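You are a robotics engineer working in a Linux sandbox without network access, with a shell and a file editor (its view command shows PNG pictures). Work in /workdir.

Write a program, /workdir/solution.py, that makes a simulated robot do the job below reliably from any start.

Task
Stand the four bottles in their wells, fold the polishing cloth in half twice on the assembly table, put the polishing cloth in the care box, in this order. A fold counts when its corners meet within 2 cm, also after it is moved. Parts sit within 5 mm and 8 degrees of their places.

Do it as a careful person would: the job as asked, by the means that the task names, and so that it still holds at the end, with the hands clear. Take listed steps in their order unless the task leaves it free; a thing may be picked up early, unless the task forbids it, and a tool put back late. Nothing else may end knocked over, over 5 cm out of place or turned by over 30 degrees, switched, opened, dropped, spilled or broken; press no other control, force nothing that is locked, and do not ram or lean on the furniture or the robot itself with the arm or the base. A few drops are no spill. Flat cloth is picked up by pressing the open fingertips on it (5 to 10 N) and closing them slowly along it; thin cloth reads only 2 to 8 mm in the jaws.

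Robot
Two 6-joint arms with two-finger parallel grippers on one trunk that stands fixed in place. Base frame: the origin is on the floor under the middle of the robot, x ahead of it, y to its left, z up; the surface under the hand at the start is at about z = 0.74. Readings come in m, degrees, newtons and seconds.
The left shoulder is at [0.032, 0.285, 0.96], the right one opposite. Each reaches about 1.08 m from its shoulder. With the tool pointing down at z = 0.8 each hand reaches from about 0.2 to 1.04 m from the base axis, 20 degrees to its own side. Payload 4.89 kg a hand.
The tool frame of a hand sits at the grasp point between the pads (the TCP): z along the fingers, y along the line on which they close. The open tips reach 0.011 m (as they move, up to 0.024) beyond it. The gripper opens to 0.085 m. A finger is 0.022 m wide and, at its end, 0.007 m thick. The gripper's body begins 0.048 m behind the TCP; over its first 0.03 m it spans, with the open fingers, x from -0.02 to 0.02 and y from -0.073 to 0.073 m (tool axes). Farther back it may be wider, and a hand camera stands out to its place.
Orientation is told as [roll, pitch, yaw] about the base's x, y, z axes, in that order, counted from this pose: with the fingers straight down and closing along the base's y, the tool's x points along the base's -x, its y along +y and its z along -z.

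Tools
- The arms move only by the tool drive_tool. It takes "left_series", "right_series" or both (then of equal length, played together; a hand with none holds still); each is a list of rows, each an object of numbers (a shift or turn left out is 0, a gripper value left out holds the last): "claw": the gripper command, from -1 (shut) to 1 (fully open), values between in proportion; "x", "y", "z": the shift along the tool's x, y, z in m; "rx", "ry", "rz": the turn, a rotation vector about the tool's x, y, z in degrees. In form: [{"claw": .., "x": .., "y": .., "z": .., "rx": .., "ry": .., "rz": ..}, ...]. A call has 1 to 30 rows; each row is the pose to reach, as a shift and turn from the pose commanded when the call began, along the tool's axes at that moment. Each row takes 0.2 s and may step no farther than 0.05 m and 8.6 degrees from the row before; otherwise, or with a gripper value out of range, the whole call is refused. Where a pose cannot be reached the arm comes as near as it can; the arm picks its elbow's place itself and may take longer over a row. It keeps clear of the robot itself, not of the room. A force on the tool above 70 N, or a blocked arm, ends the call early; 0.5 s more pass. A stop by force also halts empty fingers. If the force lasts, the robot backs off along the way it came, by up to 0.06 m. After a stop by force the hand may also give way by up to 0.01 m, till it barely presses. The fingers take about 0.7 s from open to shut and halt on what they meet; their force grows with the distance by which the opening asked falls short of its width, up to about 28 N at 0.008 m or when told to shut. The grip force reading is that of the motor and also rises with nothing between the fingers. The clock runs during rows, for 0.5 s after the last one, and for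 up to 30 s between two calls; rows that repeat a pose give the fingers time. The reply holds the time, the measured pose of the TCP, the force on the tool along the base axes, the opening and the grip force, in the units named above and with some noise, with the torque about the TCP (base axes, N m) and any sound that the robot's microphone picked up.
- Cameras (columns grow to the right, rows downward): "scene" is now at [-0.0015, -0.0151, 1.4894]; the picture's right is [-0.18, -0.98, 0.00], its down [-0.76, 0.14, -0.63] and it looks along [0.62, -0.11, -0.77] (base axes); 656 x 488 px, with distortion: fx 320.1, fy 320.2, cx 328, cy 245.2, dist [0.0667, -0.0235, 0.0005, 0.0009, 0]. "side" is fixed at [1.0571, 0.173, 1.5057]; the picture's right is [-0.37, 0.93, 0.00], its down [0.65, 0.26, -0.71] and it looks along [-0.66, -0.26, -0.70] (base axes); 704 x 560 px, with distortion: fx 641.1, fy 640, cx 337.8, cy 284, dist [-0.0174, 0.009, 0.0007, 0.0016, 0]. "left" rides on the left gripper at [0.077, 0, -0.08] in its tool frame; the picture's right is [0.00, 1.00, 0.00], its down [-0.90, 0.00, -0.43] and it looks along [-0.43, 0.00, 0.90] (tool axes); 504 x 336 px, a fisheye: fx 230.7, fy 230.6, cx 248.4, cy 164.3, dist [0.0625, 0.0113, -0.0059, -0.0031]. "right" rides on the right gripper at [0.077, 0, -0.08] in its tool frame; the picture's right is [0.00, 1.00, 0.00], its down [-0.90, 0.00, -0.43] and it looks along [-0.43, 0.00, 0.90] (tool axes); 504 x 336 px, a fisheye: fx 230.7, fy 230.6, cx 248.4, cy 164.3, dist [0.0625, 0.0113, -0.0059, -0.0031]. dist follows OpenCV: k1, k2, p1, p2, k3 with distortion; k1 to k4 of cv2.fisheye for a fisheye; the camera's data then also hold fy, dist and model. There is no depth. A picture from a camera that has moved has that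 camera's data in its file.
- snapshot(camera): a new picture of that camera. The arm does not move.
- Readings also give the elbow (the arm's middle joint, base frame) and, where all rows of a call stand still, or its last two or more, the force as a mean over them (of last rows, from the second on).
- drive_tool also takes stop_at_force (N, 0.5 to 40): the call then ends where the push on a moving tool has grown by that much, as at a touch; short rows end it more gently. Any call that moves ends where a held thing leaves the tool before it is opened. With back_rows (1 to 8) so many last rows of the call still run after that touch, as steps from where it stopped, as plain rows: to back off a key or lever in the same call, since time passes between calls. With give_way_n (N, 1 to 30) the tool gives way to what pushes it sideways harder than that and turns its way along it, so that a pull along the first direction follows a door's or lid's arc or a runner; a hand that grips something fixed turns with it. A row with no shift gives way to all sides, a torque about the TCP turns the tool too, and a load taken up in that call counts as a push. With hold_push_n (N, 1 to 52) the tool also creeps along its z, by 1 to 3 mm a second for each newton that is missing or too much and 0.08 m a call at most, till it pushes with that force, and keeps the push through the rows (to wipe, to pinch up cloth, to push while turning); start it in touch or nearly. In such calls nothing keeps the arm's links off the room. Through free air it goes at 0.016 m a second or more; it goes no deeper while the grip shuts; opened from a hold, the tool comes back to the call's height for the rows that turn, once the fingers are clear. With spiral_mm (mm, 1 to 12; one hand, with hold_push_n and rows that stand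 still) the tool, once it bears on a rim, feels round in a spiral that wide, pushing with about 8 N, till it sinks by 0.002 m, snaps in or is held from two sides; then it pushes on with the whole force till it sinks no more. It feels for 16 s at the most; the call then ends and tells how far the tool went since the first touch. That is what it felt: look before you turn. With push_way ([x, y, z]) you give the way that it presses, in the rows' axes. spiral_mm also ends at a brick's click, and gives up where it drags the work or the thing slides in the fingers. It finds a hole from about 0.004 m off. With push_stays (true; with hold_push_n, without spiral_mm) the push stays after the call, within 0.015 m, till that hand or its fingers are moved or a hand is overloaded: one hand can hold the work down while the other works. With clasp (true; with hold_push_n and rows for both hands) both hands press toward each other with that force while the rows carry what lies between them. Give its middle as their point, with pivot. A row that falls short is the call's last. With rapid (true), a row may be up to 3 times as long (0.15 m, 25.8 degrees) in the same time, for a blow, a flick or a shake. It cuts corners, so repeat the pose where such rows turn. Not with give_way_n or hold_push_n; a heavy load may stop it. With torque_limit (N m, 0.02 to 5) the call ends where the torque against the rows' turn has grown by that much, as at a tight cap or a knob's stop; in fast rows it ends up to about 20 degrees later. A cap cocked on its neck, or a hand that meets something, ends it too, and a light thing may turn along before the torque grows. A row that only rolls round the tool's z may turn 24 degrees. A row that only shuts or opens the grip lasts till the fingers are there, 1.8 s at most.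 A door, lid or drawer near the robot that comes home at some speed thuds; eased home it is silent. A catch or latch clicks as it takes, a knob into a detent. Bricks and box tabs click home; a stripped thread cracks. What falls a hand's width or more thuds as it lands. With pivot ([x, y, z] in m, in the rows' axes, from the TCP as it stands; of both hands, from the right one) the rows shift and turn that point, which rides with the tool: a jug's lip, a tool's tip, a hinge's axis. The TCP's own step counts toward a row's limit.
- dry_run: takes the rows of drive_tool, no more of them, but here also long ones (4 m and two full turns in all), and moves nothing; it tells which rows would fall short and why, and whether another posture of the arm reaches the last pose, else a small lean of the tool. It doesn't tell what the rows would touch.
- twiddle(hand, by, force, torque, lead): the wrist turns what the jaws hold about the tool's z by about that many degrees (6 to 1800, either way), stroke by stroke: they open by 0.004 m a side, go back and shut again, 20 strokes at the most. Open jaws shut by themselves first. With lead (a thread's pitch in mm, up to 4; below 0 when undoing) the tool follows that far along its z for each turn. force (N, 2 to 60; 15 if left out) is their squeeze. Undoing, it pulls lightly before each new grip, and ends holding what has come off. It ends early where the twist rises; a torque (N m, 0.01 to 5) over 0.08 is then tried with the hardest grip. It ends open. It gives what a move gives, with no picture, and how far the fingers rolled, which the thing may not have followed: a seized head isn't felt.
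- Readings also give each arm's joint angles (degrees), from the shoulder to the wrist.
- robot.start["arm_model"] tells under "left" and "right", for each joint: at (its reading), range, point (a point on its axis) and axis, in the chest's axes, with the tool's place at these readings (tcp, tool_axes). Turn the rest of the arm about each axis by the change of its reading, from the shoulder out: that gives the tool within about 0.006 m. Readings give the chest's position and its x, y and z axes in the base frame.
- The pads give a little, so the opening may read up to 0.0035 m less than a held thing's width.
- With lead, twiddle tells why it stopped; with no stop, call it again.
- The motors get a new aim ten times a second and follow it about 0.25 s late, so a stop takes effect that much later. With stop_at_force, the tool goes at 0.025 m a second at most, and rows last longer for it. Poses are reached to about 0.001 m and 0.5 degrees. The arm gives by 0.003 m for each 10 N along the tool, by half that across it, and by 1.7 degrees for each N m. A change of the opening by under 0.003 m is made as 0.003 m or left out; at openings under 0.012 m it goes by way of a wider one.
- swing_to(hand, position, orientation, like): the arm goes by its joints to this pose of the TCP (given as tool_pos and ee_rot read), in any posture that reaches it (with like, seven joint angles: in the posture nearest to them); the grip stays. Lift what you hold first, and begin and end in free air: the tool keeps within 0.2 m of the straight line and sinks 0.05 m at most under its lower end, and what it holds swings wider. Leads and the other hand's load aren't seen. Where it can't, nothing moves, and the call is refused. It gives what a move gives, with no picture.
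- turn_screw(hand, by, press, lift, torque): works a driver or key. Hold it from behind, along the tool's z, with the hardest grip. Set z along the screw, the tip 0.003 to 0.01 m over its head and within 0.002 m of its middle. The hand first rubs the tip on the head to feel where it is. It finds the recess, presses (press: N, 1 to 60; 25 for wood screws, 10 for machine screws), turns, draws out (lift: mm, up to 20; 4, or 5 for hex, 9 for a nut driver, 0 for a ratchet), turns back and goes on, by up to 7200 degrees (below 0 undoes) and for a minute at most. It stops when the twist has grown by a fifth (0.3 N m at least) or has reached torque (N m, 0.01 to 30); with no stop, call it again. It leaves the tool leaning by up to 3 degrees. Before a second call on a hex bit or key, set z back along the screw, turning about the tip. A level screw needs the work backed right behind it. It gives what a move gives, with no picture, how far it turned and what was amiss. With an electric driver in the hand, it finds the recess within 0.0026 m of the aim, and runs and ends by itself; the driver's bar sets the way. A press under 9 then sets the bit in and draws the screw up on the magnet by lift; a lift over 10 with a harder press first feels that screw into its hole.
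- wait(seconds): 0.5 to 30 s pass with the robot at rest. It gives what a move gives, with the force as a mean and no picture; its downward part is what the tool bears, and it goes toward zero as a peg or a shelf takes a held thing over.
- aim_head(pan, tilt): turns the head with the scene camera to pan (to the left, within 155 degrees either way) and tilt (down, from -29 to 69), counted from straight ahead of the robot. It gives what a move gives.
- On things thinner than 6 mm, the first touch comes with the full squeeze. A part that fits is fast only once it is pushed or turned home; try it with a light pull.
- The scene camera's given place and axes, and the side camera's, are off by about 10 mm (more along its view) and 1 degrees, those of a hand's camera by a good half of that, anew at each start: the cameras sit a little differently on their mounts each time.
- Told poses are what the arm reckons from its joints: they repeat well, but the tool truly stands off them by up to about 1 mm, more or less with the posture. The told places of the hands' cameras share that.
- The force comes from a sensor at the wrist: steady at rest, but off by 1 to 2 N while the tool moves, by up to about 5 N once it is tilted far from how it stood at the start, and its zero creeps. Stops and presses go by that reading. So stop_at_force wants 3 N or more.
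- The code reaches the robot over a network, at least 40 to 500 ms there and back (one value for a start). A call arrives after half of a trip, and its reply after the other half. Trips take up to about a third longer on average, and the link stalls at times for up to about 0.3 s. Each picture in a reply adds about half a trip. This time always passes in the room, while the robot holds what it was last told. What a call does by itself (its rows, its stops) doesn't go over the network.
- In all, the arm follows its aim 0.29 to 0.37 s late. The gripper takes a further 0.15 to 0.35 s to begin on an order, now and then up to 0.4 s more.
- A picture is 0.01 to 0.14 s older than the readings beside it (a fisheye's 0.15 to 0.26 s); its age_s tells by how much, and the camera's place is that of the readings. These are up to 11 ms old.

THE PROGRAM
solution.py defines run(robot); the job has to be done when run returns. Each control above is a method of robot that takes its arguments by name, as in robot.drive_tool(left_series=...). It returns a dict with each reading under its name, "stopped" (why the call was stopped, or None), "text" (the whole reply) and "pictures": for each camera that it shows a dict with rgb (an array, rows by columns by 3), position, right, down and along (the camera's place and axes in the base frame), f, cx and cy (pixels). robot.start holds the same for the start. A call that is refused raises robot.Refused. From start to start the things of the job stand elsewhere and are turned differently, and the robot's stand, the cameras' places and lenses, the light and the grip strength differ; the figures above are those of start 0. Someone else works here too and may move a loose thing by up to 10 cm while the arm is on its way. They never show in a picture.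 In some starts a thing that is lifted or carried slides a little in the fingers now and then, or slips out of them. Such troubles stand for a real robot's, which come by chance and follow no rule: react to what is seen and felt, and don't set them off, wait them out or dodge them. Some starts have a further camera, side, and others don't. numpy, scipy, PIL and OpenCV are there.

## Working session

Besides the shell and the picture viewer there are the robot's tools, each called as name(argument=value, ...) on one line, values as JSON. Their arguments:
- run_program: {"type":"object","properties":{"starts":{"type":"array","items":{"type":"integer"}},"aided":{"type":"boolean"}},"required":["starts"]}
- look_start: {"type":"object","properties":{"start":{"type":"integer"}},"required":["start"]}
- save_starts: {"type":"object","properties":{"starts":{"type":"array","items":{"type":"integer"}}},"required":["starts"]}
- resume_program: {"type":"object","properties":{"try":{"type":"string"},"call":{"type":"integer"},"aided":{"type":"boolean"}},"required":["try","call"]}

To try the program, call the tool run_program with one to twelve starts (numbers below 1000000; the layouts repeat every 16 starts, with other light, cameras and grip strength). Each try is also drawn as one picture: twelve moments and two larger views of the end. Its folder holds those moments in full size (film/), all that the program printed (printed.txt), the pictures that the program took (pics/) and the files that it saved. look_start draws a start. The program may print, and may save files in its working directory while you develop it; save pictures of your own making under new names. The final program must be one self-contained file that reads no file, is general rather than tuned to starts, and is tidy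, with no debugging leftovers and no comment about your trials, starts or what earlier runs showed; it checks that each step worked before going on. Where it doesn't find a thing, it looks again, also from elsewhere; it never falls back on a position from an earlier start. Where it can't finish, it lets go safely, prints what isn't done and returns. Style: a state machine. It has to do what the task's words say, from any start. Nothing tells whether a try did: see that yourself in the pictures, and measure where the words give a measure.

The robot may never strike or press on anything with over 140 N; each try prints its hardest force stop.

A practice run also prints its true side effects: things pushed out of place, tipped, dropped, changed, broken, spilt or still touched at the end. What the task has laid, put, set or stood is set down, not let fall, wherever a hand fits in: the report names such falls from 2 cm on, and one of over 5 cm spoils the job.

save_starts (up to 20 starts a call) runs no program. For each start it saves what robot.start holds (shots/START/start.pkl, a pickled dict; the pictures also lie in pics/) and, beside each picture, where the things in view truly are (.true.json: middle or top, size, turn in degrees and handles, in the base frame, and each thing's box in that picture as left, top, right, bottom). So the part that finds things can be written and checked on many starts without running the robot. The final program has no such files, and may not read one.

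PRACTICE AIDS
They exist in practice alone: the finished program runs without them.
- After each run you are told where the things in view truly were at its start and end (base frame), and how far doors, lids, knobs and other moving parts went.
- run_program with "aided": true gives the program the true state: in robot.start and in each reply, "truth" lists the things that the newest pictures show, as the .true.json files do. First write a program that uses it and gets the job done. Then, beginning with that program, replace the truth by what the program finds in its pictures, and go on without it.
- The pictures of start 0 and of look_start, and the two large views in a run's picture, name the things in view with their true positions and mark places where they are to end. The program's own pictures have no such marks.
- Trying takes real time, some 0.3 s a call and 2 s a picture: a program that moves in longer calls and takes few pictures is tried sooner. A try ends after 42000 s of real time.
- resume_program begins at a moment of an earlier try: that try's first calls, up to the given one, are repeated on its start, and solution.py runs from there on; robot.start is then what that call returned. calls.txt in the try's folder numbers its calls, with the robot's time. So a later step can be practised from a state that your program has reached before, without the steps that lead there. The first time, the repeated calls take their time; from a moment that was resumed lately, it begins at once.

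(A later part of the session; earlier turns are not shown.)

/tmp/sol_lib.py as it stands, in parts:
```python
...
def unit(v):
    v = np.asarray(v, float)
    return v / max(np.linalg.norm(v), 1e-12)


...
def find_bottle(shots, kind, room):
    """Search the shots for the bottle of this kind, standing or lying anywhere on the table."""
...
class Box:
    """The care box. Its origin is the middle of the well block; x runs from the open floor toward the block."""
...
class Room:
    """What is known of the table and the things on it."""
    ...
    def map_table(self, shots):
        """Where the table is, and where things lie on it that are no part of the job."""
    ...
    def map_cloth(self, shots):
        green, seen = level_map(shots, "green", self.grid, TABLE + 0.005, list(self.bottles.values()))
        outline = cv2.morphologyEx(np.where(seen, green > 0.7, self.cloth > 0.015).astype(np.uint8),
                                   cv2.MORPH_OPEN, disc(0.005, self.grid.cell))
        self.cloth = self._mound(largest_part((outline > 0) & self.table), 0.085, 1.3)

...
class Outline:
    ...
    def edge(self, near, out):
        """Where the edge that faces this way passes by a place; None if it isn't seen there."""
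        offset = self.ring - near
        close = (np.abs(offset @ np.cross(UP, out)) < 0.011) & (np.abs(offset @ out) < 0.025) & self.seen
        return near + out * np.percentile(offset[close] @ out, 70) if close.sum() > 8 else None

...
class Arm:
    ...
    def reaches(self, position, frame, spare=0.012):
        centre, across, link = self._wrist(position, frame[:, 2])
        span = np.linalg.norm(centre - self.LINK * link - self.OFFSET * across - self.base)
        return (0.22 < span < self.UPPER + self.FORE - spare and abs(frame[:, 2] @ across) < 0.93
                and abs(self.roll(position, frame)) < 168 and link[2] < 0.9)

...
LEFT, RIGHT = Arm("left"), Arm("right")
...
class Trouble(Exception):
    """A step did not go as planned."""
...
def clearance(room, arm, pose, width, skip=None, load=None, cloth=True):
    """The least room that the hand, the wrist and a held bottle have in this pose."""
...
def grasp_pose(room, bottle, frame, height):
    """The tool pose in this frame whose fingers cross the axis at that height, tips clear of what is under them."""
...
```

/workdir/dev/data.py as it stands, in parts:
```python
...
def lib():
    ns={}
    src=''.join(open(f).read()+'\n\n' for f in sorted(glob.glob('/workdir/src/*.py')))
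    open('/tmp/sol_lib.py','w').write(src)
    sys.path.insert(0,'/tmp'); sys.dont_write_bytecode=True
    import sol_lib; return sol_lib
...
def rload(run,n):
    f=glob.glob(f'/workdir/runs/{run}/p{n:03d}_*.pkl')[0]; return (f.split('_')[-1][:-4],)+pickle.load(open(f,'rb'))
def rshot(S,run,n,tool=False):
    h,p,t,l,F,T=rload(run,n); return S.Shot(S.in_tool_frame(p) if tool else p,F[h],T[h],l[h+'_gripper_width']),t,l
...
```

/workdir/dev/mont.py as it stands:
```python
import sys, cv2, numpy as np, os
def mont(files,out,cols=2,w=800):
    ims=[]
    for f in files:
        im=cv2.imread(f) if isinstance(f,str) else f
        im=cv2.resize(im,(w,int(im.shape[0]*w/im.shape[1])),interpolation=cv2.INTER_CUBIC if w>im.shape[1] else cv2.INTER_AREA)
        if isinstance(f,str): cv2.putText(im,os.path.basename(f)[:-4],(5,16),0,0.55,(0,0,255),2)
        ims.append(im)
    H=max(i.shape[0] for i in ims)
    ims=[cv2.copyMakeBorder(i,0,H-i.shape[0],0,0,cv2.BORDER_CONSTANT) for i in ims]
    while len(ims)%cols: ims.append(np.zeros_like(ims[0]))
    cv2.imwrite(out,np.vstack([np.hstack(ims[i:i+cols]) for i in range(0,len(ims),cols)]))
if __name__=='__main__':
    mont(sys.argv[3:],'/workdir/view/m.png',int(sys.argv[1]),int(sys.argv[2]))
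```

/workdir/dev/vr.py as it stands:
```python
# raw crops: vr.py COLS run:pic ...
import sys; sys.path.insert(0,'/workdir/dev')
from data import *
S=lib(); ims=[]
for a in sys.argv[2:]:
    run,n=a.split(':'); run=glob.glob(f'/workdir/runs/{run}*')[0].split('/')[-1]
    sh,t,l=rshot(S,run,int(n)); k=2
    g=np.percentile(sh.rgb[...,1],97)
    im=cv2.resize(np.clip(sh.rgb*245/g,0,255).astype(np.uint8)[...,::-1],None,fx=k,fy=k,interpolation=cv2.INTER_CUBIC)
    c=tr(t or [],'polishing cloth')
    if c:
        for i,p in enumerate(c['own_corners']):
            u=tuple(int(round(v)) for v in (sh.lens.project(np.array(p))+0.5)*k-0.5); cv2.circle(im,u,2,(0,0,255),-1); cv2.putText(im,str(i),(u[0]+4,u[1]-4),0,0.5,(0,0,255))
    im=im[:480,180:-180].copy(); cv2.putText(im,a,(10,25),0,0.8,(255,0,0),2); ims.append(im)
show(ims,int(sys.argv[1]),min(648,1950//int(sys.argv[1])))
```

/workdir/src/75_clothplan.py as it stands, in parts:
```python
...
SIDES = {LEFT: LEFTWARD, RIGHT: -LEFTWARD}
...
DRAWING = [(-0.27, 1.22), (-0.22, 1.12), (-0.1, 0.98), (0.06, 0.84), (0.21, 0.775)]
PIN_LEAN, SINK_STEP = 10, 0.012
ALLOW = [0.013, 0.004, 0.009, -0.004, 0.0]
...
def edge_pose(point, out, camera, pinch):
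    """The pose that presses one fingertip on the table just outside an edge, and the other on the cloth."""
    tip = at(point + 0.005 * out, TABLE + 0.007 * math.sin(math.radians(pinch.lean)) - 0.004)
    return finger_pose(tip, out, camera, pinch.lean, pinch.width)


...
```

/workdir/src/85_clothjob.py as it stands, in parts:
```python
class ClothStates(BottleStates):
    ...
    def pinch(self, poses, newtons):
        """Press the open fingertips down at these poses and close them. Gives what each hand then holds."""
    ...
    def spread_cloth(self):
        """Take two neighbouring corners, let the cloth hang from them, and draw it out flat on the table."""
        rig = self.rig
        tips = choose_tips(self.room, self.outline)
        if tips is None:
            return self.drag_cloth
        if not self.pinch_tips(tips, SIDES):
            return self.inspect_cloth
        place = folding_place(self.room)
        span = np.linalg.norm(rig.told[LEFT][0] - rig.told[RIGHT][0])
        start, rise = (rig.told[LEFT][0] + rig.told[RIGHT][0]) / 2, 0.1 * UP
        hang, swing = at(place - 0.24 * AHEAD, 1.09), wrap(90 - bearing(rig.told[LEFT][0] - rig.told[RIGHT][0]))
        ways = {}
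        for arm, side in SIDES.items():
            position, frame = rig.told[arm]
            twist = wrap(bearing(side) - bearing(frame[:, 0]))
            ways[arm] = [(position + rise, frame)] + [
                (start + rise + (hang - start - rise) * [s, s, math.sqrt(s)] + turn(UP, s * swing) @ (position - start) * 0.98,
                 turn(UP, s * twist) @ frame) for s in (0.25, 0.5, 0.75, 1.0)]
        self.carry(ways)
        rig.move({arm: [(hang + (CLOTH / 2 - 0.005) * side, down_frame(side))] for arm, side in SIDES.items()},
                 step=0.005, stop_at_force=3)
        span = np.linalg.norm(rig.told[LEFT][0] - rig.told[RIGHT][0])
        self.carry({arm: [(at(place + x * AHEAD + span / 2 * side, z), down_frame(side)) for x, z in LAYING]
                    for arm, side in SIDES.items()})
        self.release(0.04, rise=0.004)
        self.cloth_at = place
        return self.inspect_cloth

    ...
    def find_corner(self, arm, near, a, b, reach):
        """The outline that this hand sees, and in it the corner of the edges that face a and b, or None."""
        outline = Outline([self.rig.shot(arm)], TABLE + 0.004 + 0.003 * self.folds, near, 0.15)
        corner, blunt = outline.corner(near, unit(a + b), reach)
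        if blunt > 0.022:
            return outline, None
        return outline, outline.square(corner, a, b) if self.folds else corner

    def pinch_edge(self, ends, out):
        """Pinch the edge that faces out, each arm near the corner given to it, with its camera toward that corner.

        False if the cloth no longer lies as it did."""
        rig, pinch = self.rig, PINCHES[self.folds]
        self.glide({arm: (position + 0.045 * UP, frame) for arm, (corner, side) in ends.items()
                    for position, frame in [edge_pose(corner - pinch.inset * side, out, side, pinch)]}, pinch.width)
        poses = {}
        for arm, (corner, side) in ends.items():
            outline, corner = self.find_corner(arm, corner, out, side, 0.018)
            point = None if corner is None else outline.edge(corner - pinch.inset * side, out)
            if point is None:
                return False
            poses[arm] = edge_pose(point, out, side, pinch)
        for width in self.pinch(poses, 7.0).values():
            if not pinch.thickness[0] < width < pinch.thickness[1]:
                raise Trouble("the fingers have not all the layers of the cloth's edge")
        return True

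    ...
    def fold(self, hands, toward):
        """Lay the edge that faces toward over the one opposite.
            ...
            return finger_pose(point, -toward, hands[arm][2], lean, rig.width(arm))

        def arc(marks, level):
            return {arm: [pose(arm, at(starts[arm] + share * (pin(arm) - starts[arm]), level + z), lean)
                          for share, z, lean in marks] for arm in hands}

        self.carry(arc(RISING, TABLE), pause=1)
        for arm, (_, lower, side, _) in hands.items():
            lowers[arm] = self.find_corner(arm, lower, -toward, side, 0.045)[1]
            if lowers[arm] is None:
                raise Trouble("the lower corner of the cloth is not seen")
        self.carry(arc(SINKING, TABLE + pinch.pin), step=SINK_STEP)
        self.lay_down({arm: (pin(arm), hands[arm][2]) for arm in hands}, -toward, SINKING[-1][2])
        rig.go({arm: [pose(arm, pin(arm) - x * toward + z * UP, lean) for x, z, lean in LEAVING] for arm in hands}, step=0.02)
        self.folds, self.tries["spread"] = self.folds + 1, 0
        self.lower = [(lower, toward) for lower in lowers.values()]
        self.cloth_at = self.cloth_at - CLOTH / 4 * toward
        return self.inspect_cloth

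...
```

```bash
cd /workdir; cat src/40_bottles.py; cat src/50_box.py
```

```text
# ---------------------------------------------------------------- finding bottles

CAP_RADIUS, CAP_HEIGHT, SHOULDER = 0.012, 0.014, 0.010


class Kind:
    def __init__(self, name, colour, diameter, height):
        self.name, self.colour, self.radius, self.height = name, colour, diameter / 2, height
        r, neck = self.radius, height - CAP_HEIGHT
        profile = [(r - 0.001, 0.0), (r, 0.0015), (r, neck - SHOULDER),
                   (r - 0.25 * (r - CAP_RADIUS), neck - 0.55 * SHOULDER), (CAP_RADIUS, neck)]
        self.body = np.vstack([drum(radius, (z, z), count=28)[:28] for radius, z in profile])
        self.cap = drum(CAP_RADIUS, (neck, height), count=20)


KINDS = [Kind("cleaner", "white", 0.0502, 0.124), Kind("sealer", "teal", 0.0412, 0.109),
         Kind("polish", "orange", 0.0342, 0.094), Kind("filler", "grey", 0.0282, 0.082)]


class Bottle:
    """A bottle's pose: the middle of its foot, and its axis from there toward the cap."""

    def __init__(self, kind, foot, axis, match=0.0):
        self.kind, self.foot, self.axis, self.match = kind, np.array(foot, float), unit(axis), match

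    def along(self, distance):
        return self.foot + self.axis * distance

    @property
    def middle(self):
        return self.along(self.kind.height / 2)

    @property
    def tilt(self):
        return angle(self.axis, UP)

    def place(self, points):
        return self.foot + points @ frame_about(self.axis).T

    def moved(self, rotation, shift):
        return Bottle(self.kind, rotation @ self.foot + shift, rotation @ self.axis, self.match)

    def distance(self, points):
        """Signed distance from the bottle's surface."""
        offset = points - self.foot
        z = offset @ self.axis
        r = np.linalg.norm(offset - z[..., None] * self.axis, axis=-1)
        neck, top = self.kind.height - CAP_HEIGHT, self.kind.height
        return np.minimum(corner_distance(r - self.kind.radius, np.abs(z - neck / 2) - neck / 2),
                          corner_distance(r - CAP_RADIUS, np.abs(z - top / 2) - top / 2))


def corner_distance(*beyond):
    beyond = np.stack(beyond, -1)
    return np.linalg.norm(np.maximum(beyond, 0), axis=-1) + np.minimum(beyond.max(-1), 0)


def silhouette_mask(lens, bottles, grow=2):
    mask = np.zeros(lens.size[::-1], np.uint8)
    for bottle in bottles:
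        for part in (bottle.kind.body, bottle.kind.cap):
            uv = np.clip(lens.project(bottle.place(part)), -2000, 2000)
            cv2.fillConvexPoly(mask, cv2.convexHull(np.round(uv).astype(np.int32)), 1)
    return cv2.dilate(mask, np.ones((2 * grow + 1,) * 2, np.uint8)) > 0


class Evidence:
    """What each pixel of a shot says for (+) or against (-) its being the body or the cap of a kind."""

    def __init__(self, shot, kind, others=()):
        own, black, green = shot.colour(kind.colour), shot.colour("black"), shot.colour("green")
        self.lens, self.rgb = shot.lens, shot.rgb
        self.known = shot.known * ~silhouette_mask(shot.lens, others)
        self.own = own * self.known
        self.body = (2 * own - 1 + (1 - own) * (1.0 * black + 0.7 * green)) * self.known
        self.cap = (2 * black - 1 + (1 - black) * green) * self.known


class Patch:
    """An undistorted cut-out of the evidence, in which sums over outlines are quick to take."""

    def __init__(self, evidence, target, radius):
        self.place = evidence.lens.place
        self.axes = frame_about(target - self.place)
        half = min(radius / np.linalg.norm(target - self.place), 1.5)
        self.half = int(min(1.3 * evidence.lens.focal[0] * half, 200))
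        self.focal = self.half / half
        v, u = (np.indices((2 * self.half + 1,) * 2) - self.half) / self.focal
        uv = evidence.lens.project(self.place + np.stack([u, v, np.ones_like(u)], -1) @ self.axes.T)
        layers = sample(np.dstack([evidence.body, evidence.cap, evidence.known, evidence.own]), uv)
        self.sums = (np.cumsum(layers, axis=1) - layers / 2).astype(np.float32)
        self.pixel = (evidence.lens.focal[0] / self.focal) ** 2

    def outline(self, points):
        c = (points - self.place) @ self.axes
        uv = c[:, :2] / np.maximum(c[:, 2:], 0.01) * self.focal + self.half
        return cv2.convexHull(uv.astype(np.float32))[:, 0]

    def within(self, outline):
        """The sums of the four layers over a convex outline, by Green's theorem."""
        if outline is None or len(outline) < 3:
            return np.zeros(4)
        ring = np.vstack([outline, outline[:1]])
        run = np.r_[0, np.cumsum(np.hypot(*np.diff(ring, axis=0).T))]
        marks = np.linspace(0, run[-1], 241)
        u, v = np.interp(marks, run, ring[:, 0]), np.interp(marks, run, ring[:, 1])
        mid = np.stack([u[1:] + u[:-1], v[1:] + v[:-1]], -1)[None].astype(np.float32) / 2
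        values = cv2.remap(self.sums, mid, None, cv2.INTER_LINEAR, borderMode=cv2.BORDER_REPLICATE)[0]
        sense = np.sign(u[:-1] @ np.diff(v) - v[:-1] @ np.diff(u))
        return sense * self.pixel * (np.diff(v) @ values)

    def score(self, bottle):
        """The evidence for this pose, and the number of seen pixels that it covers."""
        body, cap = self.outline(bottle.place(bottle.kind.body)), self.outline(bottle.place(bottle.kind.cap))
        both = cv2.intersectConvexConvex(body, cap)[1]
        b, c, o = self.within(body), self.within(cap), self.within(None if both is None else both[:, 0])
        cap_in_front = (self.place - bottle.along(bottle.kind.height - CAP_HEIGHT)) @ bottle.axis > 0
        return b[0] + c[1] - o[0 if cap_in_front else 1], b[2] + c[2] - o[2]

    def spill(self, bottle):
        """The bottle's own colour in a band around its body, and the seen size of that band."""
        centre = np.array([0, 0, bottle.kind.height / 2])
        wide = centre + (bottle.kind.body - centre) * [1.45, 1.45, 1.15]
        sums = self.within(self.outline(bottle.place(wide))) - self.within(self.outline(bottle.place(bottle.kind.body)))
        return sums[3], sums[2]


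def climb(gain, steps, smallest):
    """Maximise gain by a pattern search from zero, with these first steps."""
    x, steps = np.zeros(len(steps)), np.array(steps, float)
    best, scale = gain(x), 1.0
    for _ in range(120):
        before = x.copy()
        for i in range(len(x)):
            for sign in (1, -1):
                trial = x.copy()
                trial[i] += sign * scale * steps[i]
                value = gain(trial)
                if value > best:
                    x, best = trial, value
                    break
        if np.array_equal(x, before):
            scale /= 2
            if scale < smallest:
                break
            continue
        while (value := gain(2 * x - before)) > best:
            before, x, best = x, 2 * x - before, value
    return x


def varied(guess, shifts, turns, x):
    """The guess, shifted along the shifts and turned about the turns by the amounts x."""
    shifts, turns = np.reshape(shifts, (-1, 3)), np.reshape(turns, (-1, 3))
    axis = unit(guess.axis + np.cross(x[len(shifts):] @ turns, guess.axis))
    return Bottle(guess.kind, guess.middle + x[:len(shifts)] @ shifts - axis * guess.kind.height / 2, axis)


def rate_bottle(evidence, bottle, patches=None):
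    """Set the bottle's match: near 1 where body and cap show as they should and nothing like them beside."""
    kind = bottle.kind
    patches = patches or [Patch(e, bottle.middle, kind.height / 2 + 0.03) for e in evidence]
    score, seen = np.sum([patch.score(bottle) for patch in patches], 0)
    spill, band = np.sum([patch.spill(bottle) for patch in patches], 0)
    _, cap, cap_seen, _ = np.sum([patch.within(patch.outline(bottle.place(kind.cap))) for patch in patches], 0)
    whole = min(2 * kind.radius * kind.height * (e.lens.focal[0] / np.linalg.norm(bottle.middle - e.lens.place)) ** 2
                for e in evidence)
    bottle.match = (score / max(seen, 0.45 * whole) - max(0.0, spill / max(band, 1.0) - 0.2)
                    + 0.4 * min(0.0, (cap + 10) / (cap_seen + 20)))
    return bottle


def fit_bottle(evidence, guess, shifts, turns, smallest=0.2):
    """The pose near the guess that covers the most evidence, shifting and turning only as allowed."""
    patches = [Patch(e, guess.middle, guess.kind.height / 2 + 0.04) for e in evidence]

    def gain(x):
        bottle = varied(guess, shifts, turns, x)
        return sum(patch.score(bottle)[0] for patch in patches) - 1e4 * (x[:len(shifts)] ** 2).sum()

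    x = climb(gain, [0.003] * len(shifts) + [0.06] * len(turns), smallest)
    return rate_bottle(evidence, varied(guess, shifts, turns, x), patches)


def contour(bottle, eye):
    """Points and normals, in the bottle's own axes, of the edges that an eye sees of it."""
    kind, frame = bottle.kind, frame_about(bottle.axis)
    eye = (eye - bottle.foot) @ frame
    neck = kind.height - CAP_HEIGHT
    points, normals = [], []
    sides = [(kind.radius, z) for z in np.linspace(0.004, neck - SHOULDER - 0.003, 22)]
    for r, z in sides + [(CAP_RADIUS, neck + 0.004), (CAP_RADIUS, neck + 0.007), (CAP_RADIUS, neck + 0.01)]:
        if np.hypot(*eye[:2]) > 1.2 * r:
            for sign in (1, -1):
                out = heading(bearing(eye) + sign * math.degrees(math.acos(r / np.hypot(*eye[:2]))))
                points.append(r * out + z * UP)
                normals.append(out)
    for r, z, end in ((kind.radius - 0.0004, 0.0004, -1), (CAP_RADIUS - 0.0003, kind.height - 0.0003, 1),
                      (kind.radius, neck - SHOULDER, 0)):
        for a in range(0, 360, 10):
            out = heading(a)
            normal = unit(np.cross(np.cross(UP, out), r * out + z * UP - eye))
            normal *= np.sign(normal @ (out + end * UP))
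            if normal @ out > 0 and (normal[2] * end > 0 if end else 0 < normal[2] < 0.35):
                points.append(r * out + z * UP)
                normals.append(normal)
    for a in range(-50, 51, 10):
        out = heading(bearing(eye) + a)
        if eye[2] > neck - 0.01 and np.hypot(*eye[:2]) > 0.04:
            normal = unit(np.cross(np.cross(UP, out), CAP_RADIUS * out + neck * UP - eye))
            points.append(CAP_RADIUS * out + neck * UP)
            normals.append(-normal * np.sign(normal[2]))
    if not points:
        return np.zeros((0, 3)), np.zeros((0, 3))
    points, normals = np.array(points), np.array(normals)
    toward = (eye - points) / np.linalg.norm(eye - points, axis=1)[:, None]
    sight = points[:, None] + toward[:, None] * np.arange(0.004, 0.06, 0.004)[None, :, None]
    clear = Bottle(kind, np.zeros(3), UP).distance(sight).min(1) > -0.002
    return points[clear] @ frame.T, normals[clear] @ frame.T


def colour_edges(rgb, known, uv, normal, span):
    """Where, within span pixels along each normal, the colour changes most steeply, and how strongly."""
    offsets = np.arange(-span - 2, span + 2.01, 0.25)
    line = uv[:, None] + offsets[None, :, None] * normal[:, None]
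    slope = np.linalg.norm(ndimage.gaussian_filter1d(sample(rgb, line), 3, axis=1, order=1), axis=2)
    slope = slope[:, 6:-6] * (1 - 0.3 * (offsets[6:-6] / span) ** 2)
    best, rows = slope.argmax(1), np.arange(len(uv))
    inner = np.clip(best, 1, slope.shape[1] - 2)
    a, b, c = slope[rows, inner - 1], slope[rows, inner], slope[rows, inner + 1]
    fine = np.clip(0.5 * (a - c) / np.minimum(a - 2 * b + c, -1e-9), -1, 1)
    whole = (sample(known, line).min(1) > 0.9) & (best == inner)
    return offsets[inner + 6] + 0.25 * fine, np.where(whole, b, 0.0)


def edge_marks(view, bottle, span):
    """The bottle's contour points, the edges found near them, the weighted normals there, and which are seen."""
    points, normals = contour(bottle, view.lens.place)
    if not len(points):
        return points, np.zeros((0, 2)), np.zeros((0, 2)), np.zeros(0, bool)
    uv = view.lens.project(bottle.foot + points)
    out = view.lens.project(bottle.foot + points + 1e-4 * normals) - uv
    out /= np.maximum(np.linalg.norm(out, axis=1), 1e-9)[:, None]
    offset, strength = colour_edges(view.rgb, view.known, uv, out, span)
    rim = (np.abs(normals @ bottle.axis) > 0.3) & (sample(ndimage.minimum_filter(view.known, 9), uv) > 0.9)
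    return points, uv + offset[:, None] * out, out * ramp(strength, 0.8, 3.0)[:, None], rim


def sharpen_bottle(views, guess, shifts, turns, spread=(0.004, 0.1)):
    """Move the guess, as allowed, till its contour lies on the edges in the pictures."""
    spread = np.array([spread[0]] * len(shifts) + [spread[1]] * len(turns))
    x = np.zeros(len(spread))
    for span in (3.0, 2.0, 1.5):
        bottle = varied(guess, shifts, turns, x)
        marks = [edge_marks(view, bottle, span) for view in views]

        def misfit(y):
            now = varied(guess, shifts, turns, y)
            swing = turn_onto(bottle.axis, now.axis)
            return np.concatenate([((view.lens.project(now.foot + points @ swing.T) - edge) * out).sum(1)
                                   for view, (points, edge, out, _) in zip(views, marks)] + [y / spread])

        x = least_squares(misfit, x, loss="cauchy", f_scale=0.5, x_scale=spread, max_nfev=25).x
    return varied(guess, shifts, turns, x)


def rim_support(view, bottle):
    """The share of the bottle's seen rims that lie on edges, at the end where it is the lower."""
    points, edge, out, rim = edge_marks(view, bottle, 2.0)
    near = np.linalg.norm(view.lens.project(bottle.foot + points) - edge, axis=1) < 1.3
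    on_edge, upper = near * np.linalg.norm(out, axis=1), points @ bottle.axis > bottle.kind.height / 2
    return min([on_edge[rim & end].mean() for end in (upper, ~upper) if (rim & end).sum() > 2], default=0.0)


def find_held(view, guess):
    """A held bottle's pose in the tool frame: near the guess or, if it has slid, wherever its rims show."""
    shifts, turns = np.eye(3)[[0, 2]], np.eye(3)[[1]]
    held = sharpen_bottle([view], guess, shifts, turns, (0.0003, 0.003))
    held.match = rim_support(view, held)
    if held.match > 0.7:
        return held
    points, normals = contour(guess, view.lens.place)
    rim = np.abs(normals @ guess.axis) > 0.3
    weight = np.where(rim, 1.0, 0.4)
    soft = cv2.GaussianBlur(view.rgb, (0, 0), 1.0)
    tries = []
    for degrees in range(-40, 41, 2):
        swing = turn(turns[0], degrees)
        slides = np.array([swing @ (a * guess.axis + b * np.cross(turns[0], guess.axis))
                           for a in np.arange(-0.035, 0.0151, 0.001) for b in np.arange(-0.01, 0.0101, 0.002)])
        moved = (guess.foot + points) @ swing.T + slides[:, None]
        inner, outer = (view.lens.project(moved + side * normals @ swing.T) for side in (-0.0008, 0.0008))
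        step = np.linalg.norm(sample(soft, outer) - sample(soft, inner), axis=2)
        seen = np.minimum(sample(view.known, outer), sample(view.known, inner))
        value = (seen * ramp(step, 4, 20) + 0.3 * (1 - seen)) @ weight / weight.sum()
        value -= 0.002 * abs(degrees) + 2 * np.linalg.norm(slides, axis=1)
        tries.append((value.max(), guess.moved(swing, slides[value.argmax()])))
    for _, bottle in sorted(tries, key=lambda t: -t[0])[:3]:
        bottle = sharpen_bottle([view], bottle, shifts, turns, (0.001, 0.01))
        bottle.match = rim_support(view, bottle)
        if bottle.match > max(0.6, held.match + 0.15):
            held = bottle
    return held


def settle_bottle(evidence, guess):
    """Refine a resting bottle: upright, level or, where that fits clearly better, at a slant."""
    shifts = np.eye(3)[:2] if len(evidence) < 2 else np.eye(3)
    axis, turns = (UP, []) if guess.tilt < 45 else (unit(guess.axis * [1, 1, 0]), [UP])
    plain = Bottle(guess.kind, guess.middle - axis * guess.kind.height / 2, axis)
    plain = rate_bottle(evidence, sharpen_bottle(evidence, fit_bottle(evidence, plain, shifts, turns), shifts, turns))
    if len(evidence) < 2:
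        return plain
    turns = frame_about(plain.axis).T[:2]
    start = plain if plain.match > 0.7 else fit_bottle(evidence, guess, shifts, turns)
    slanted = rate_bottle(evidence, sharpen_bottle(evidence, start, shifts, turns))
    return slanted if slanted.match > plain.match + 0.03 and angle(slanted.axis, plain.axis) > 4 else plain


def find_bottle(shots, kind, room):
    """Search the shots for the bottle of this kind, standing or lying anywhere on the table."""
    evidence = [Evidence(shot, kind, room.others(kind)) for shot in shots]
    grid = Grid((0.65, -0.1), (0.5, 0.75), 0.006)
    floor = room.support(grid.points(TABLE))
    r, h = kind.radius, kind.height
    hint = sum(sample(e.own, e.lens.project(grid.points(z))) for e in evidence for z in (TABLE + r, TABLE + h / 2))
    hint = ndimage.maximum_filter(ndimage.uniform_filter(hint, 3), 7) > 0.5
    hint &= np.isfinite(floor) & (sum(np.linalg.norm(grid.points(TABLE) - e.lens.place, axis=-1) < 0.65
                                      for e in evidence) >= 2)
    if not hint.any():
        return None
    spots = grid.points(0.0)[hint] + floor[hint][:, None] * UP
    body = np.vstack([drum(0.8 * r, (0.004, h - 0.028), 0.02, 6), [[0, 0, 0.3 * h]]])
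    cap = drum(0.006, (h - 0.009, h - 0.003), count=3)
    tries = []
    for axis in [UP] + [heading(a) for a in range(0, 360, 15)]:
        feet = spots if axis[2] else spots + r * UP - axis * h / 2
        frame, value = frame_about(axis), 0.0
        for e in evidence:
            value = value + sample(e.body, e.lens.project(feet[:, None] + body @ frame.T)).mean(1) \
                + 0.4 * sample(e.cap, e.lens.project(feet[:, None] + cap @ frame.T)).mean(1)
        if not axis[2]:
            value = np.where(room.box.distance(feet + axis * h / 2) > 0.3 * r, value, -np.inf)
        tries += [(value[i], Bottle(kind, feet[i], axis)) for i in np.argsort(-value)[:40] if value[i] > 0]
    starts = []
    for _, bottle in sorted(tries, key=lambda t: -t[0]):
        alike = [b for b in starts if (b.tilt < 45) == (bottle.tilt < 45)]
        if len(alike) < 3 and all(np.linalg.norm(b.middle - bottle.middle) > 0.03 or angle(b.axis, bottle.axis) > 60
                                  for b in alike):
            starts.append(bottle)
    fits = [fit_bottle(evidence, b, np.eye(3)[:2], [UP] if b.tilt > 45 else [], 0.3) for b in starts]
    fits = [settle_bottle(evidence, b) for b in sorted(fits, key=lambda b: -b.match)[:2] if b.match > 0.2]
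    return max((b for b in fits if b.match > 0.45 and room.can_rest(b)), key=lambda b: b.match, default=None)
# ---------------------------------------------------------------- the care box and the room

BOARD_TOP, BOX_FLOOR, BLOCK_TOP, BOX_RIM = TABLE + 0.012, TABLE + 0.016, TABLE + 0.043, TABLE + 0.057
BOX_HALF_WIDTH = 0.112
# Each well's place along the block, from the block's middle, and its radius.
WELLS = {"filler": (-0.0857, 0.0154), "polish": (-0.0358, 0.0184),
         "cleaner": (0.0221, 0.0264), "sealer": (0.0821, 0.0219)}


class Box:
    """The care box. Its origin is the middle of the well block; x runs from the open floor toward the block."""

    def __init__(self, origin, yaw):
        self.origin, self.yaw, self.axes = at(origin, 0.0), yaw, turn(UP, yaw)

    def point(self, x, y, z):
        return self.origin + self.axes @ np.array([x, y, z])

    def local(self, points):
        return (points - self.origin) @ self.axes

    def well(self, kind, z=BOX_FLOOR):
        return self.point(0.0, WELLS[kind.name][0], z)

    @property
    def floor(self):
        return self.point(-0.152, 0.0, BOX_FLOOR)

    def outside(self, points):
        """Level distance from the box's outer walls; below zero inside."""
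        q = self.local(points)
        return corner_distance(np.abs(q[..., 0] + 0.116) - 0.155, np.abs(q[..., 1]) - 0.115)

    def off_board(self, points):
        """Level distance from the board that carries the box; below zero over it."""
        q = self.local(points)
        return corner_distance(np.abs(q[..., 0] + 0.116) - 0.16, np.abs(q[..., 1] - 0.055) - 0.18)

    def distance(self, points):
        q, side, z = self.local(points), self.outside(points), points[..., 2]
        return np.minimum.reduce([
            corner_distance(np.abs(side + 0.0015) - 0.0015, z - BOX_RIM), corner_distance(side, z - BOX_FLOOR),
            corner_distance(np.abs(q[..., 0]) - 0.036, np.abs(q[..., 1]) - BOX_HALF_WIDTH, z - BLOCK_TOP)])

    def holds(self, bottle):
        """Whether the bottle stands in its own well."""
        off = bottle.foot - self.well(bottle.kind)
        return bottle.tilt < 8 and np.hypot(*off[:2]) < 0.006 and abs(off[2]) < 0.009


def find_box(shots, bottles=()):
    """Search the shots for the dark block, and for the cardboard floor on one side of it."""
    grid = Grid((0.65, -0.2), (0.42, 0.6), 0.004)
    slate, seen = level_map(shots, "slate", grid, BLOCK_TOP, bottles)
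    card, _ = level_map(shots, "card", grid, BOX_FLOOR, bottles)
    dark = ((2 * slate - 1) * seen).astype(np.float32)
    offsets = Grid((0, 0), 0.14, grid.cell).points(0.0)
    floor = Grid((-0.152, 0), 0.09, 0.01).points(0.0)
    best, box = 0.45, None
    for yaw in range(-90, 90, 3):
        q = offsets @ turn(UP, yaw)
        edge = corner_distance(np.abs(q[..., 0]) - 0.036, np.abs(q[..., 1]) - BOX_HALF_WIDTH)
        pattern = np.where(edge < 0, 1.0, np.where(edge < 0.016, -1.0, 0.0))
        for y, radius in WELLS.values():
            pattern[np.hypot(q[..., 0], np.abs(q[..., 1]) - abs(y)) < radius] = 0.0
        fit = cv2.filter2D(dark, -1, (pattern / np.abs(pattern).sum()).astype(np.float32),
                           borderType=cv2.BORDER_CONSTANT)
        _, value, _, uv = cv2.minMaxLoc(fit)
        for way in (yaw, wrap(yaw + 180)):
            guess = Box(grid.xy(uv), way)
            total = value + 0.5 * (sample(card, grid.uv(guess.origin + floor @ guess.axes.T)).mean() - 0.7)
            if total > best:
                best, box = total, guess
    return box


def refine_box(shots, guess, kinds, bottles=(), spans=(5.0, 3.0, 2.0)):
    """Fit the rims of these empty wells. Gives the box and the share of the seen rims that it explains."""
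    ring = np.array([heading(a) for a in range(0, 360, 8)])
    rims = np.vstack([ring * WELLS[k.name][1] + [0, WELLS[k.name][0], BLOCK_TOP] for k in kinds])
    outs = np.vstack([ring] * len(kinds))
    spread = np.array([0.01, 0.01, 0.002 if len(shots) > 1 else 0.0002, 3.0 if len(kinds) > 1 else 0.1])
    images = [np.where(shot.known * ~silhouette_mask(shot.lens, bottles) > 0,
                       shot.rgb @ np.float32([-0.6, 0.3, 1.0]), np.float32(np.nan)) for shot in shots]

    def placed(y, points):
        return guess.origin + y[:3] + points @ turn(UP, guess.yaw + y[3]).T

    x, share = np.zeros(4), 0.0
    for span in spans:
        marks, seen = [], 0
        for shot, image in zip(shots, images):
            uv = shot.lens.project(placed(x, rims))
            out = shot.lens.project(placed(x, rims + 1e-4 * outs)) - uv
            out /= np.linalg.norm(out, axis=1)[:, None]
            offset, strength = find_edges(image, uv, out, span)
            seen += np.isfinite(sample(image, uv[:, None] + out[:, None] * [[-span - 1], [span + 1]], np.nan)).all(1).sum()
            good = strength > 0.3
            marks.append((shot.lens, rims[good], (uv + offset[:, None] * out)[good], out[good]))

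        def misfit(y):
            return np.concatenate([((lens.project(placed(y, points)) - edge) * out).sum(1)
                                   for lens, points, edge, out in marks if len(points)] + [y / spread])

        fit = least_squares(misfit, x, loss="cauchy", f_scale=0.5, x_scale=spread, max_nfev=30)
        x, share = fit.x, (np.abs(fit.fun[:-4]) < 0.8).sum() / max(seen, 25)
    return Box(guess.origin + x[:3], guess.yaw + x[3]), share


def disc(radius, cell):
    size = 2 * int(round(radius / cell)) + 1
    return cv2.getStructuringElement(cv2.MORPH_ELLIPSE, (size, size))


def largest_part(mask):
    labels, count = ndimage.label(mask)
    return labels == 1 + np.argmax(np.bincount(labels.ravel())[1:]) if count else mask


class Room:
    """What is known of the table and the things on it."""

    def __init__(self):
        self.grid = Grid((0.7, 0.0), (0.5, 0.85), 0.005)
        self.box, self.board, self.bottles = None, None, {}
        self.table = np.zeros(self.grid.shape, bool)
        self.clutter = np.zeros(self.grid.shape, np.float32)
        self.cloth = np.zeros(self.grid.shape, np.float32)

    def others(self, kind):
        return [bottle for bottle in self.bottles.values() if bottle.kind is not kind]

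    def map_table(self, shots):
        """Where the table is, and where things lie on it that are no part of the job."""
        grid, bottles = self.grid, list(self.bottles.values())
        wood, seen = level_map(shots, "wood", grid, TABLE, bottles)
        bare = cv2.morphologyEx((cv2.blur(wood, (3, 3)) > 0.6).astype(np.uint8), cv2.MORPH_OPEN, disc(0.02, grid.cell))
        bare = largest_part((bare > 0) | (self.box.outside(grid.points(TABLE)) < 0))
        table = np.zeros(grid.shape, np.uint8)
        cv2.fillConvexPoly(table, cv2.convexHull(np.argwhere(bare)[:, ::-1].astype(np.int32)), 1)
        self.table |= table > 0
        familiar = sum(level_map(shots, name, grid, TABLE, bottles)[0] for name in ("brown", "green"))
        strange = self.table & seen & (familiar < 0.3) & (self.box.outside(grid.points(TABLE)) > 0.02)
        strange = cv2.morphologyEx(strange.astype(np.uint8), cv2.MORPH_OPEN, disc(0.015, grid.cell))
        self.clutter = self._mound(strange > 0, 0.15, 2.5)

    def map_cloth(self, shots):
        green, seen = level_map(shots, "green", self.grid, TABLE + 0.005, list(self.bottles.values()))
        outline = cv2.morphologyEx(np.where(seen, green > 0.7, self.cloth > 0.015).astype(np.uint8),
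                                   cv2.MORPH_OPEN, disc(0.005, self.grid.cell))
        self.cloth = self._mound(largest_part((outline > 0) & self.table), 0.085, 1.3)

    def cloth_middle(self):
        cells = np.argwhere(self.cloth > 0)
        return at(self.grid.xy(cells.mean(0)[::-1]), 0.0) if len(cells) * self.grid.cell ** 2 > 0.004 else None

    def _mound(self, outline, top, slope):
        inward = ndimage.distance_transform_edt(outline) * self.grid.cell
        return (np.minimum(0.012 + slope * inward, top) * outline).astype(np.float32)

    def support(self, points):
        """The height at which a place rests things; nan well off the table."""
        near = ndimage.maximum_filter(self.table, 5)
        z = np.where(self.board.off_board(points) < 0, BOARD_TOP, TABLE)
        z = np.where(self.box.outside(points) < 0, BOX_FLOOR, z)
        reachable = np.linalg.norm((points - RIGHT.base)[..., :2], axis=-1) < 1.05
        return np.where((self.at(near, points) > 0.5) & reachable, z, np.nan)

    def can_rest(self, bottle):
        """Whether a bottle could be in this pose: neither afloat nor sunk into something."""
        lowest = bottle.place(bottle.kind.body)[:, 2].min()
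        ceiling = BOX_RIM if self.box.outside(bottle.middle) < 0.03 else BOARD_TOP + self.at(self.cloth, bottle.middle)
        return TABLE - 0.012 < lowest < ceiling + 0.012 and self.box.distance(bottle.middle) > -0.002

    def at(self, layer, points):
        return sample(np.asarray(layer, np.float32), self.grid.uv(points))

    def over(self, layer, points):
        """How far the points are above a mound."""
        height = self.at(layer, points)
        return np.where(height > 0.004, 0.7 * (points[..., 2] - TABLE - height), 1.0)

    def distance(self, points, skip=None):
        """Signed distance from all that is hard, but for the table and the bottle of the kind skip."""
        parts = [corner_distance(self.board.off_board(points), points[..., 2] - BOARD_TOP),
                 self.box.distance(points), self.over(self.clutter, points)]
        return np.minimum.reduce(parts + [bottle.distance(points) for bottle in self.others(skip)])
```

```bash
cd /workdir; python3 - <<'E'
import re
p='src/85_clothjob.py'; s=open(p).read()
s=s.replace('''        for arm, (corner, side) in ends.items():
            outline, corner = self.find_corner(arm, corner, out, side, 0.018)
            point = None if corner is None else outline.edge(corner - pinch.inset * side, out)
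            if point is None:
                return False
            poses[arm] = edge_pose(point, out, side, pinch)
''','''        self.tries["edge"] += 1
        for arm, (corner, side) in ends.items():
            outline, seen = self.find_corner(arm, corner, out, side, 0.018)
            if seen is None and self.tries["edge"] < 3:
                return False
            spot = (corner if seen is None else seen) - pinch.inset * side
            point = outline.edge(spot, out)
            poses[arm] = edge_pose(spot if point is None else point, out, side, pinch)
        self.tries["edge"] = 0
''')
s=s.replace('''            lowers[arm] = self.find_corner(arm, lower, -toward, side, 0.045)[1]
            if lowers[arm] is None:
                raise Trouble("the lower corner of the cloth is not seen")
''','''            seen = self.find_corner(arm, lower, -toward, side, 0.045)[1]
            lowers[arm] = lower if seen is None else seen
''')
open(p,'w').write(s)
p='src/75_clothplan.py'; s=open(p).read()
s=s.replace('''    for arm, side in SIDES.items():
        cost += 10''','''    cost += 10 * np.maximum(NEAREST_MIDDLE - spots[:, 0], 0)
    for arm, side in SIDES.items():
        cost += 10''')
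s=s.replace('''PIN_LEAN, SINK_STEP''','''# With the open cloth's middle nearer than this, the wrists would come too near the trunk in the first fold.
NEAREST_MIDDLE = 0.555
PIN_LEAN, SINK_STEP''')
open(p,'w').write(s)
E
grep -v "^      play" runs/054_start44/printed.txt | cut -c1-330 | head -60
```

```text
[    0 real, t   0.0, call 0, pic 0] calibrate 
[   31 real, t   7.5, call 4, pic 2] survey 
   box [ 0.6337 -0.4355  0.    ] -0.3 | cleaner [ 0.3987 -0.2632  0.815 ] t0 m0.80 | sealer [ 0.4078 -0.1238  0.7596] t90 m0.90 | polish [ 0.5837 -0.2315  0.7984] t0 m0.75 | filler [ 0.3771 -0.157   0.7547] t90 m0.82
[   71 real, t  13.9, call 10, pic 5] choose_bottle 
    cleaner slant 0 merit 0.041 w 0.072 [ 0.3987 -0.2632  0.839 ] [ 0.  0. 60.]
[   75 real, t  13.9, call 10, pic 5] take_bottle cleaner
    hold pic 7 found-planned [-3.2  0.   4.1] 0.0 deg m0.65  w 0.0484 ('err', array([-1.7, -2.2,  1.1]), 0, 0.1)
[  151 real, t  34.8, call 17, pic 7] insert_bottle cleaner
    hold pic 8 found-planned [-2.9  0.   3.8] 0.0 deg m0.69  w 0.0484 ('err', array([-1. , -3.1,  1.1]), 0, 0.1)
[  253 real, t  53.1, call 28, pic 9] check_well 
     m0.90
[  254 real, t  53.1, call 29, pic 10] choose_bottle cleaner
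    polish slant 0 merit 0.041 w 0.056 [ 0.5837 -0.2315  0.8094] [ 0.  0. 60.]
[  256 real, t  53.1, call 29, pic 10] take_bottle polish
    hold pic 12 found-planned [-0.8  0.  -0.1] 2.0 deg m1.00  w 0.0332 ('err', array([-0.2, -1.4,  1. ]), 0, 0.1)
[  322 real, t  66.1, call 36, pic 12] insert_bottle polish
    hold pic 13 found-planned [-0.7  0.  -0.3] 2.1 deg m1.00  w 0.0332 ('err', array([-0.7, -2. ,  0.8]), 0, 0.2)
[  421 real, t  81.7, call 44, pic 14] check_well 
     m0.78
[  423 real, t  81.7, call 45, pic 15] choose_bottle polish
choose_bottle: no bottle that is left is seen within reach
[  425 real, t  81.7, call 45, pic 15] recover 
[  425 real, t  81.7, call 45, pic 15] free_hands 
[  443 real, t  86.1, call 47, pic 15] survey 
   box [ 0.6339 -0.4339  0.    ] 0.0 | cleaner [ 0.6343 -0.4103  0.8182] t0 m0.87 | sealer [ 0.4078 -0.1241  0.7601] t90 m0.89 | polish [ 0.635  -0.4676  0.807 ] t0 m0.67 | filler [ 0.3772 -0.1572  0.7549] t90 m0.85
[  483 real, t  93.4, call 53, pic 18] choose_bottle polish
choose_bottle: no bottle that is left is seen within reach
[  485 real, t  93.4, call 53, pic 18] recover 
[  485 real, t  93.4, call 53, pic 18] free_hands 
[  517 real, t 103.4, call 54, pic 18] survey 
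   box [ 0.6339 -0.4336  0.    ] -0.0 | cleaner [ 0.6341 -0.4101  0.8182] t0 m0.87 | sealer [ 0.4077 -0.1238  0.7598] t90 m0.90 | polish [ 0.6349 -0.4674  0.807 ] t0 m0.70 | filler [ 0.3774 -0.1569  0.7549] t90 m0.86
[  552 real, t 110.1, call 60, pic 21] choose_bottle polish
choose_bottle: no bottle that is left is seen within reach
[  553 real, t 110.1, call 60, pic 21] finish 
[  553 real, t 110.1, call 60, pic 21] free_hands 
Not done: the sealer bottle is not in its well; the filler bottle is not in its well; the cloth is not folded twice; the cloth is not in the care box
```

```bash
cd /workdir; python3 dev/vr.py 2 054_start44:16 054_start44:17 054_start44:18 054_start44:19; python3 - <<'E'
import sys; sys.path.insert(0,'/workdir/dev')
from data import *
for n in (16,17,18):
    h,p,t,l,F,T=rload('054_start44',n)
    for x in t:
        if 'bottle' in x['name'] or 'cloth' in x['name']: print(n,{k:v for k,v in x.items() if k not in('box',)})
    break
E
```

```text
16 {'name': 'sealer bottle', 'centre': [0.409, -0.124, 0.761], 'size': [0.042, 0.042, 0.109], 'yaw': -167.0, 'tilt': 90, 'foot_top_z': [0.731, 0.791]}
16 {'name': 'cleaner bottle', 'centre': [0.636, -0.41, 0.818], 'size': [0.051, 0.051, 0.124], 'yaw': -163.0, 'tilt': 0, 'foot_top_z': [0.756, 0.88]}
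16 {'name': 'polish bottle', 'centre': [0.637, -0.468, 0.803], 'size': [0.035, 0.035, 0.094], 'yaw': 85.0, 'tilt': 0, 'foot_top_z': [0.756, 0.85]}
16 {'name': 'filler bottle', 'centre': [0.378, -0.157, 0.754], 'size': [0.029, 0.029, 0.082], 'yaw': 15.0, 'tilt': 90, 'foot_top_z': [0.737, 0.771]}
16 {'name': 'polishing cloth', 'centre': [0.534, -0.053, 0.764], 'corners': [[0.593, 0.025, 0.743], [0.414, -0.011, 0.743], [0.451, -0.129, 0.743], [0.644, -0.068, 0.751]], 'top_z': 0.821, 'own_corners': [[0.563, 0.038, 0.745], [0.555, -0.068, 0.742], [0.414, -0.011, 0.743], [0.644, -0.068, 0.751]], 'lies_open': 0.22}
```

View /workdir/view/m.png

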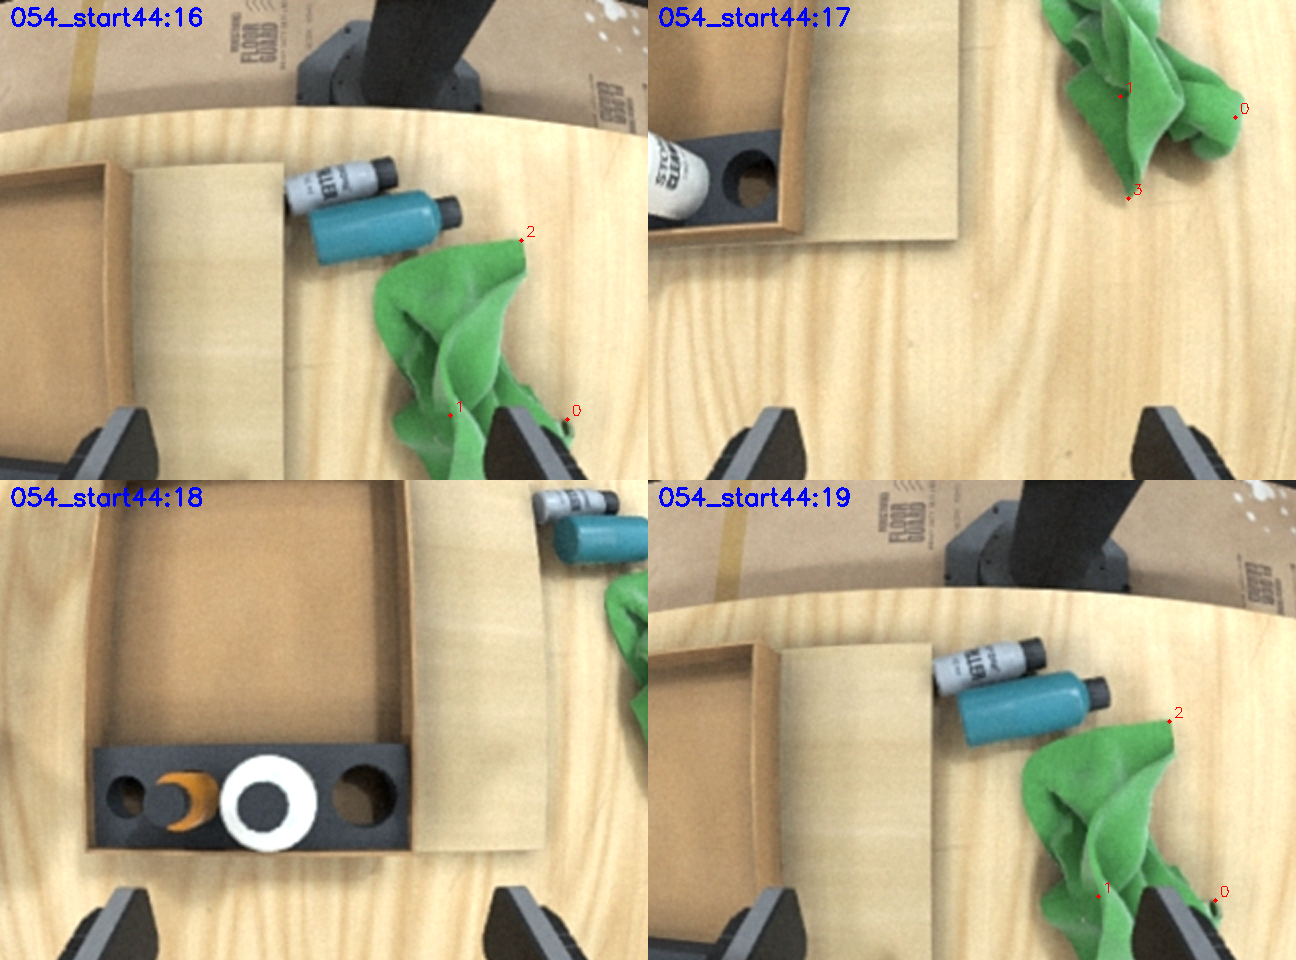

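```bash
cd /workdir; cat > /tmp/t2.py <<'E'
import sys,time; sys.path.insert(0,'/workdir/dev')
from data import *
S=lib()
def room44():
    shots=[rshot(S,'054_start44',n)[0] for n in (16,17,18)]
    room=S.Room(); room.box=room.board=S.Box((0.6339,-0.4339),0.0)
    ov=[rshot(S,'054_start44',n)[0] for n in (1,2)]
    room.map_table(ov); room.map_cloth(shots)
    for k in S.KINDS:
        b=S.find_bottle(shots,k,room); room.bottles[k.name]=b
    room.map_table(shots+ov[:1]); room.map_cloth(shots)
    return room
if __name__=='__main__':
    room=room44(); pickle.dump(room,open('/tmp/room44.pkl','wb'))
    for n in('sealer','filler'):
        b=room.bottles[n]; print(n,b.middle,b.axis); kind=b.kind
        for slant in (50,65,90):
            for share in (0.3,0.4,0.5,0.6,0.69,0.77):
                side=S.unit(np.cross(b.axis,S.UP)); toward=-S.UP
                z=toward*np.sin(np.radians(slant))-b.axis*np.cos(np.radians(slant))
                out=[]
                for sd in (side,-side):
                    pose=S.grasp_pose(room,b,np.column_stack([np.cross(sd,z),sd,z]),share*kind.height)
                    w=2*kind.radius+0.012
                    out.append('R%d c%.1f nc%.1f'%(S.RIGHT.reaches(*pose),1000*S.clearance(room,S.RIGHT,pose,w,kind),1000*S.clearance(room,S.RIGHT,pose,w,kind,cloth=False)))
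                print('  ',slant,share,out)
E
python3 /tmp/t2.py
```

```text
Traceback (most recent call last):
  File "/tmp/t2.py", line 14, in <module>
    room=room44(); pickle.dump(room,open('/tmp/room44.pkl','wb'))
  File "/tmp/t2.py", line 7, in room44
    ov=[rshot(S,'054_start44',n)[0] for n in (1,2)]
        ~~~~~^^^^^^^^^^^^^^^^^^^
  File "/workdir/dev/data.py", line 33, in rshot
    h,p,t,l,F,T=rload(run,n); return S.Shot(S.in_tool_frame(p) if tool else p,F[h],T[h],l[h+'_gripper_width']),t,l
                                                                              ~^^^
KeyError: 'left'
```

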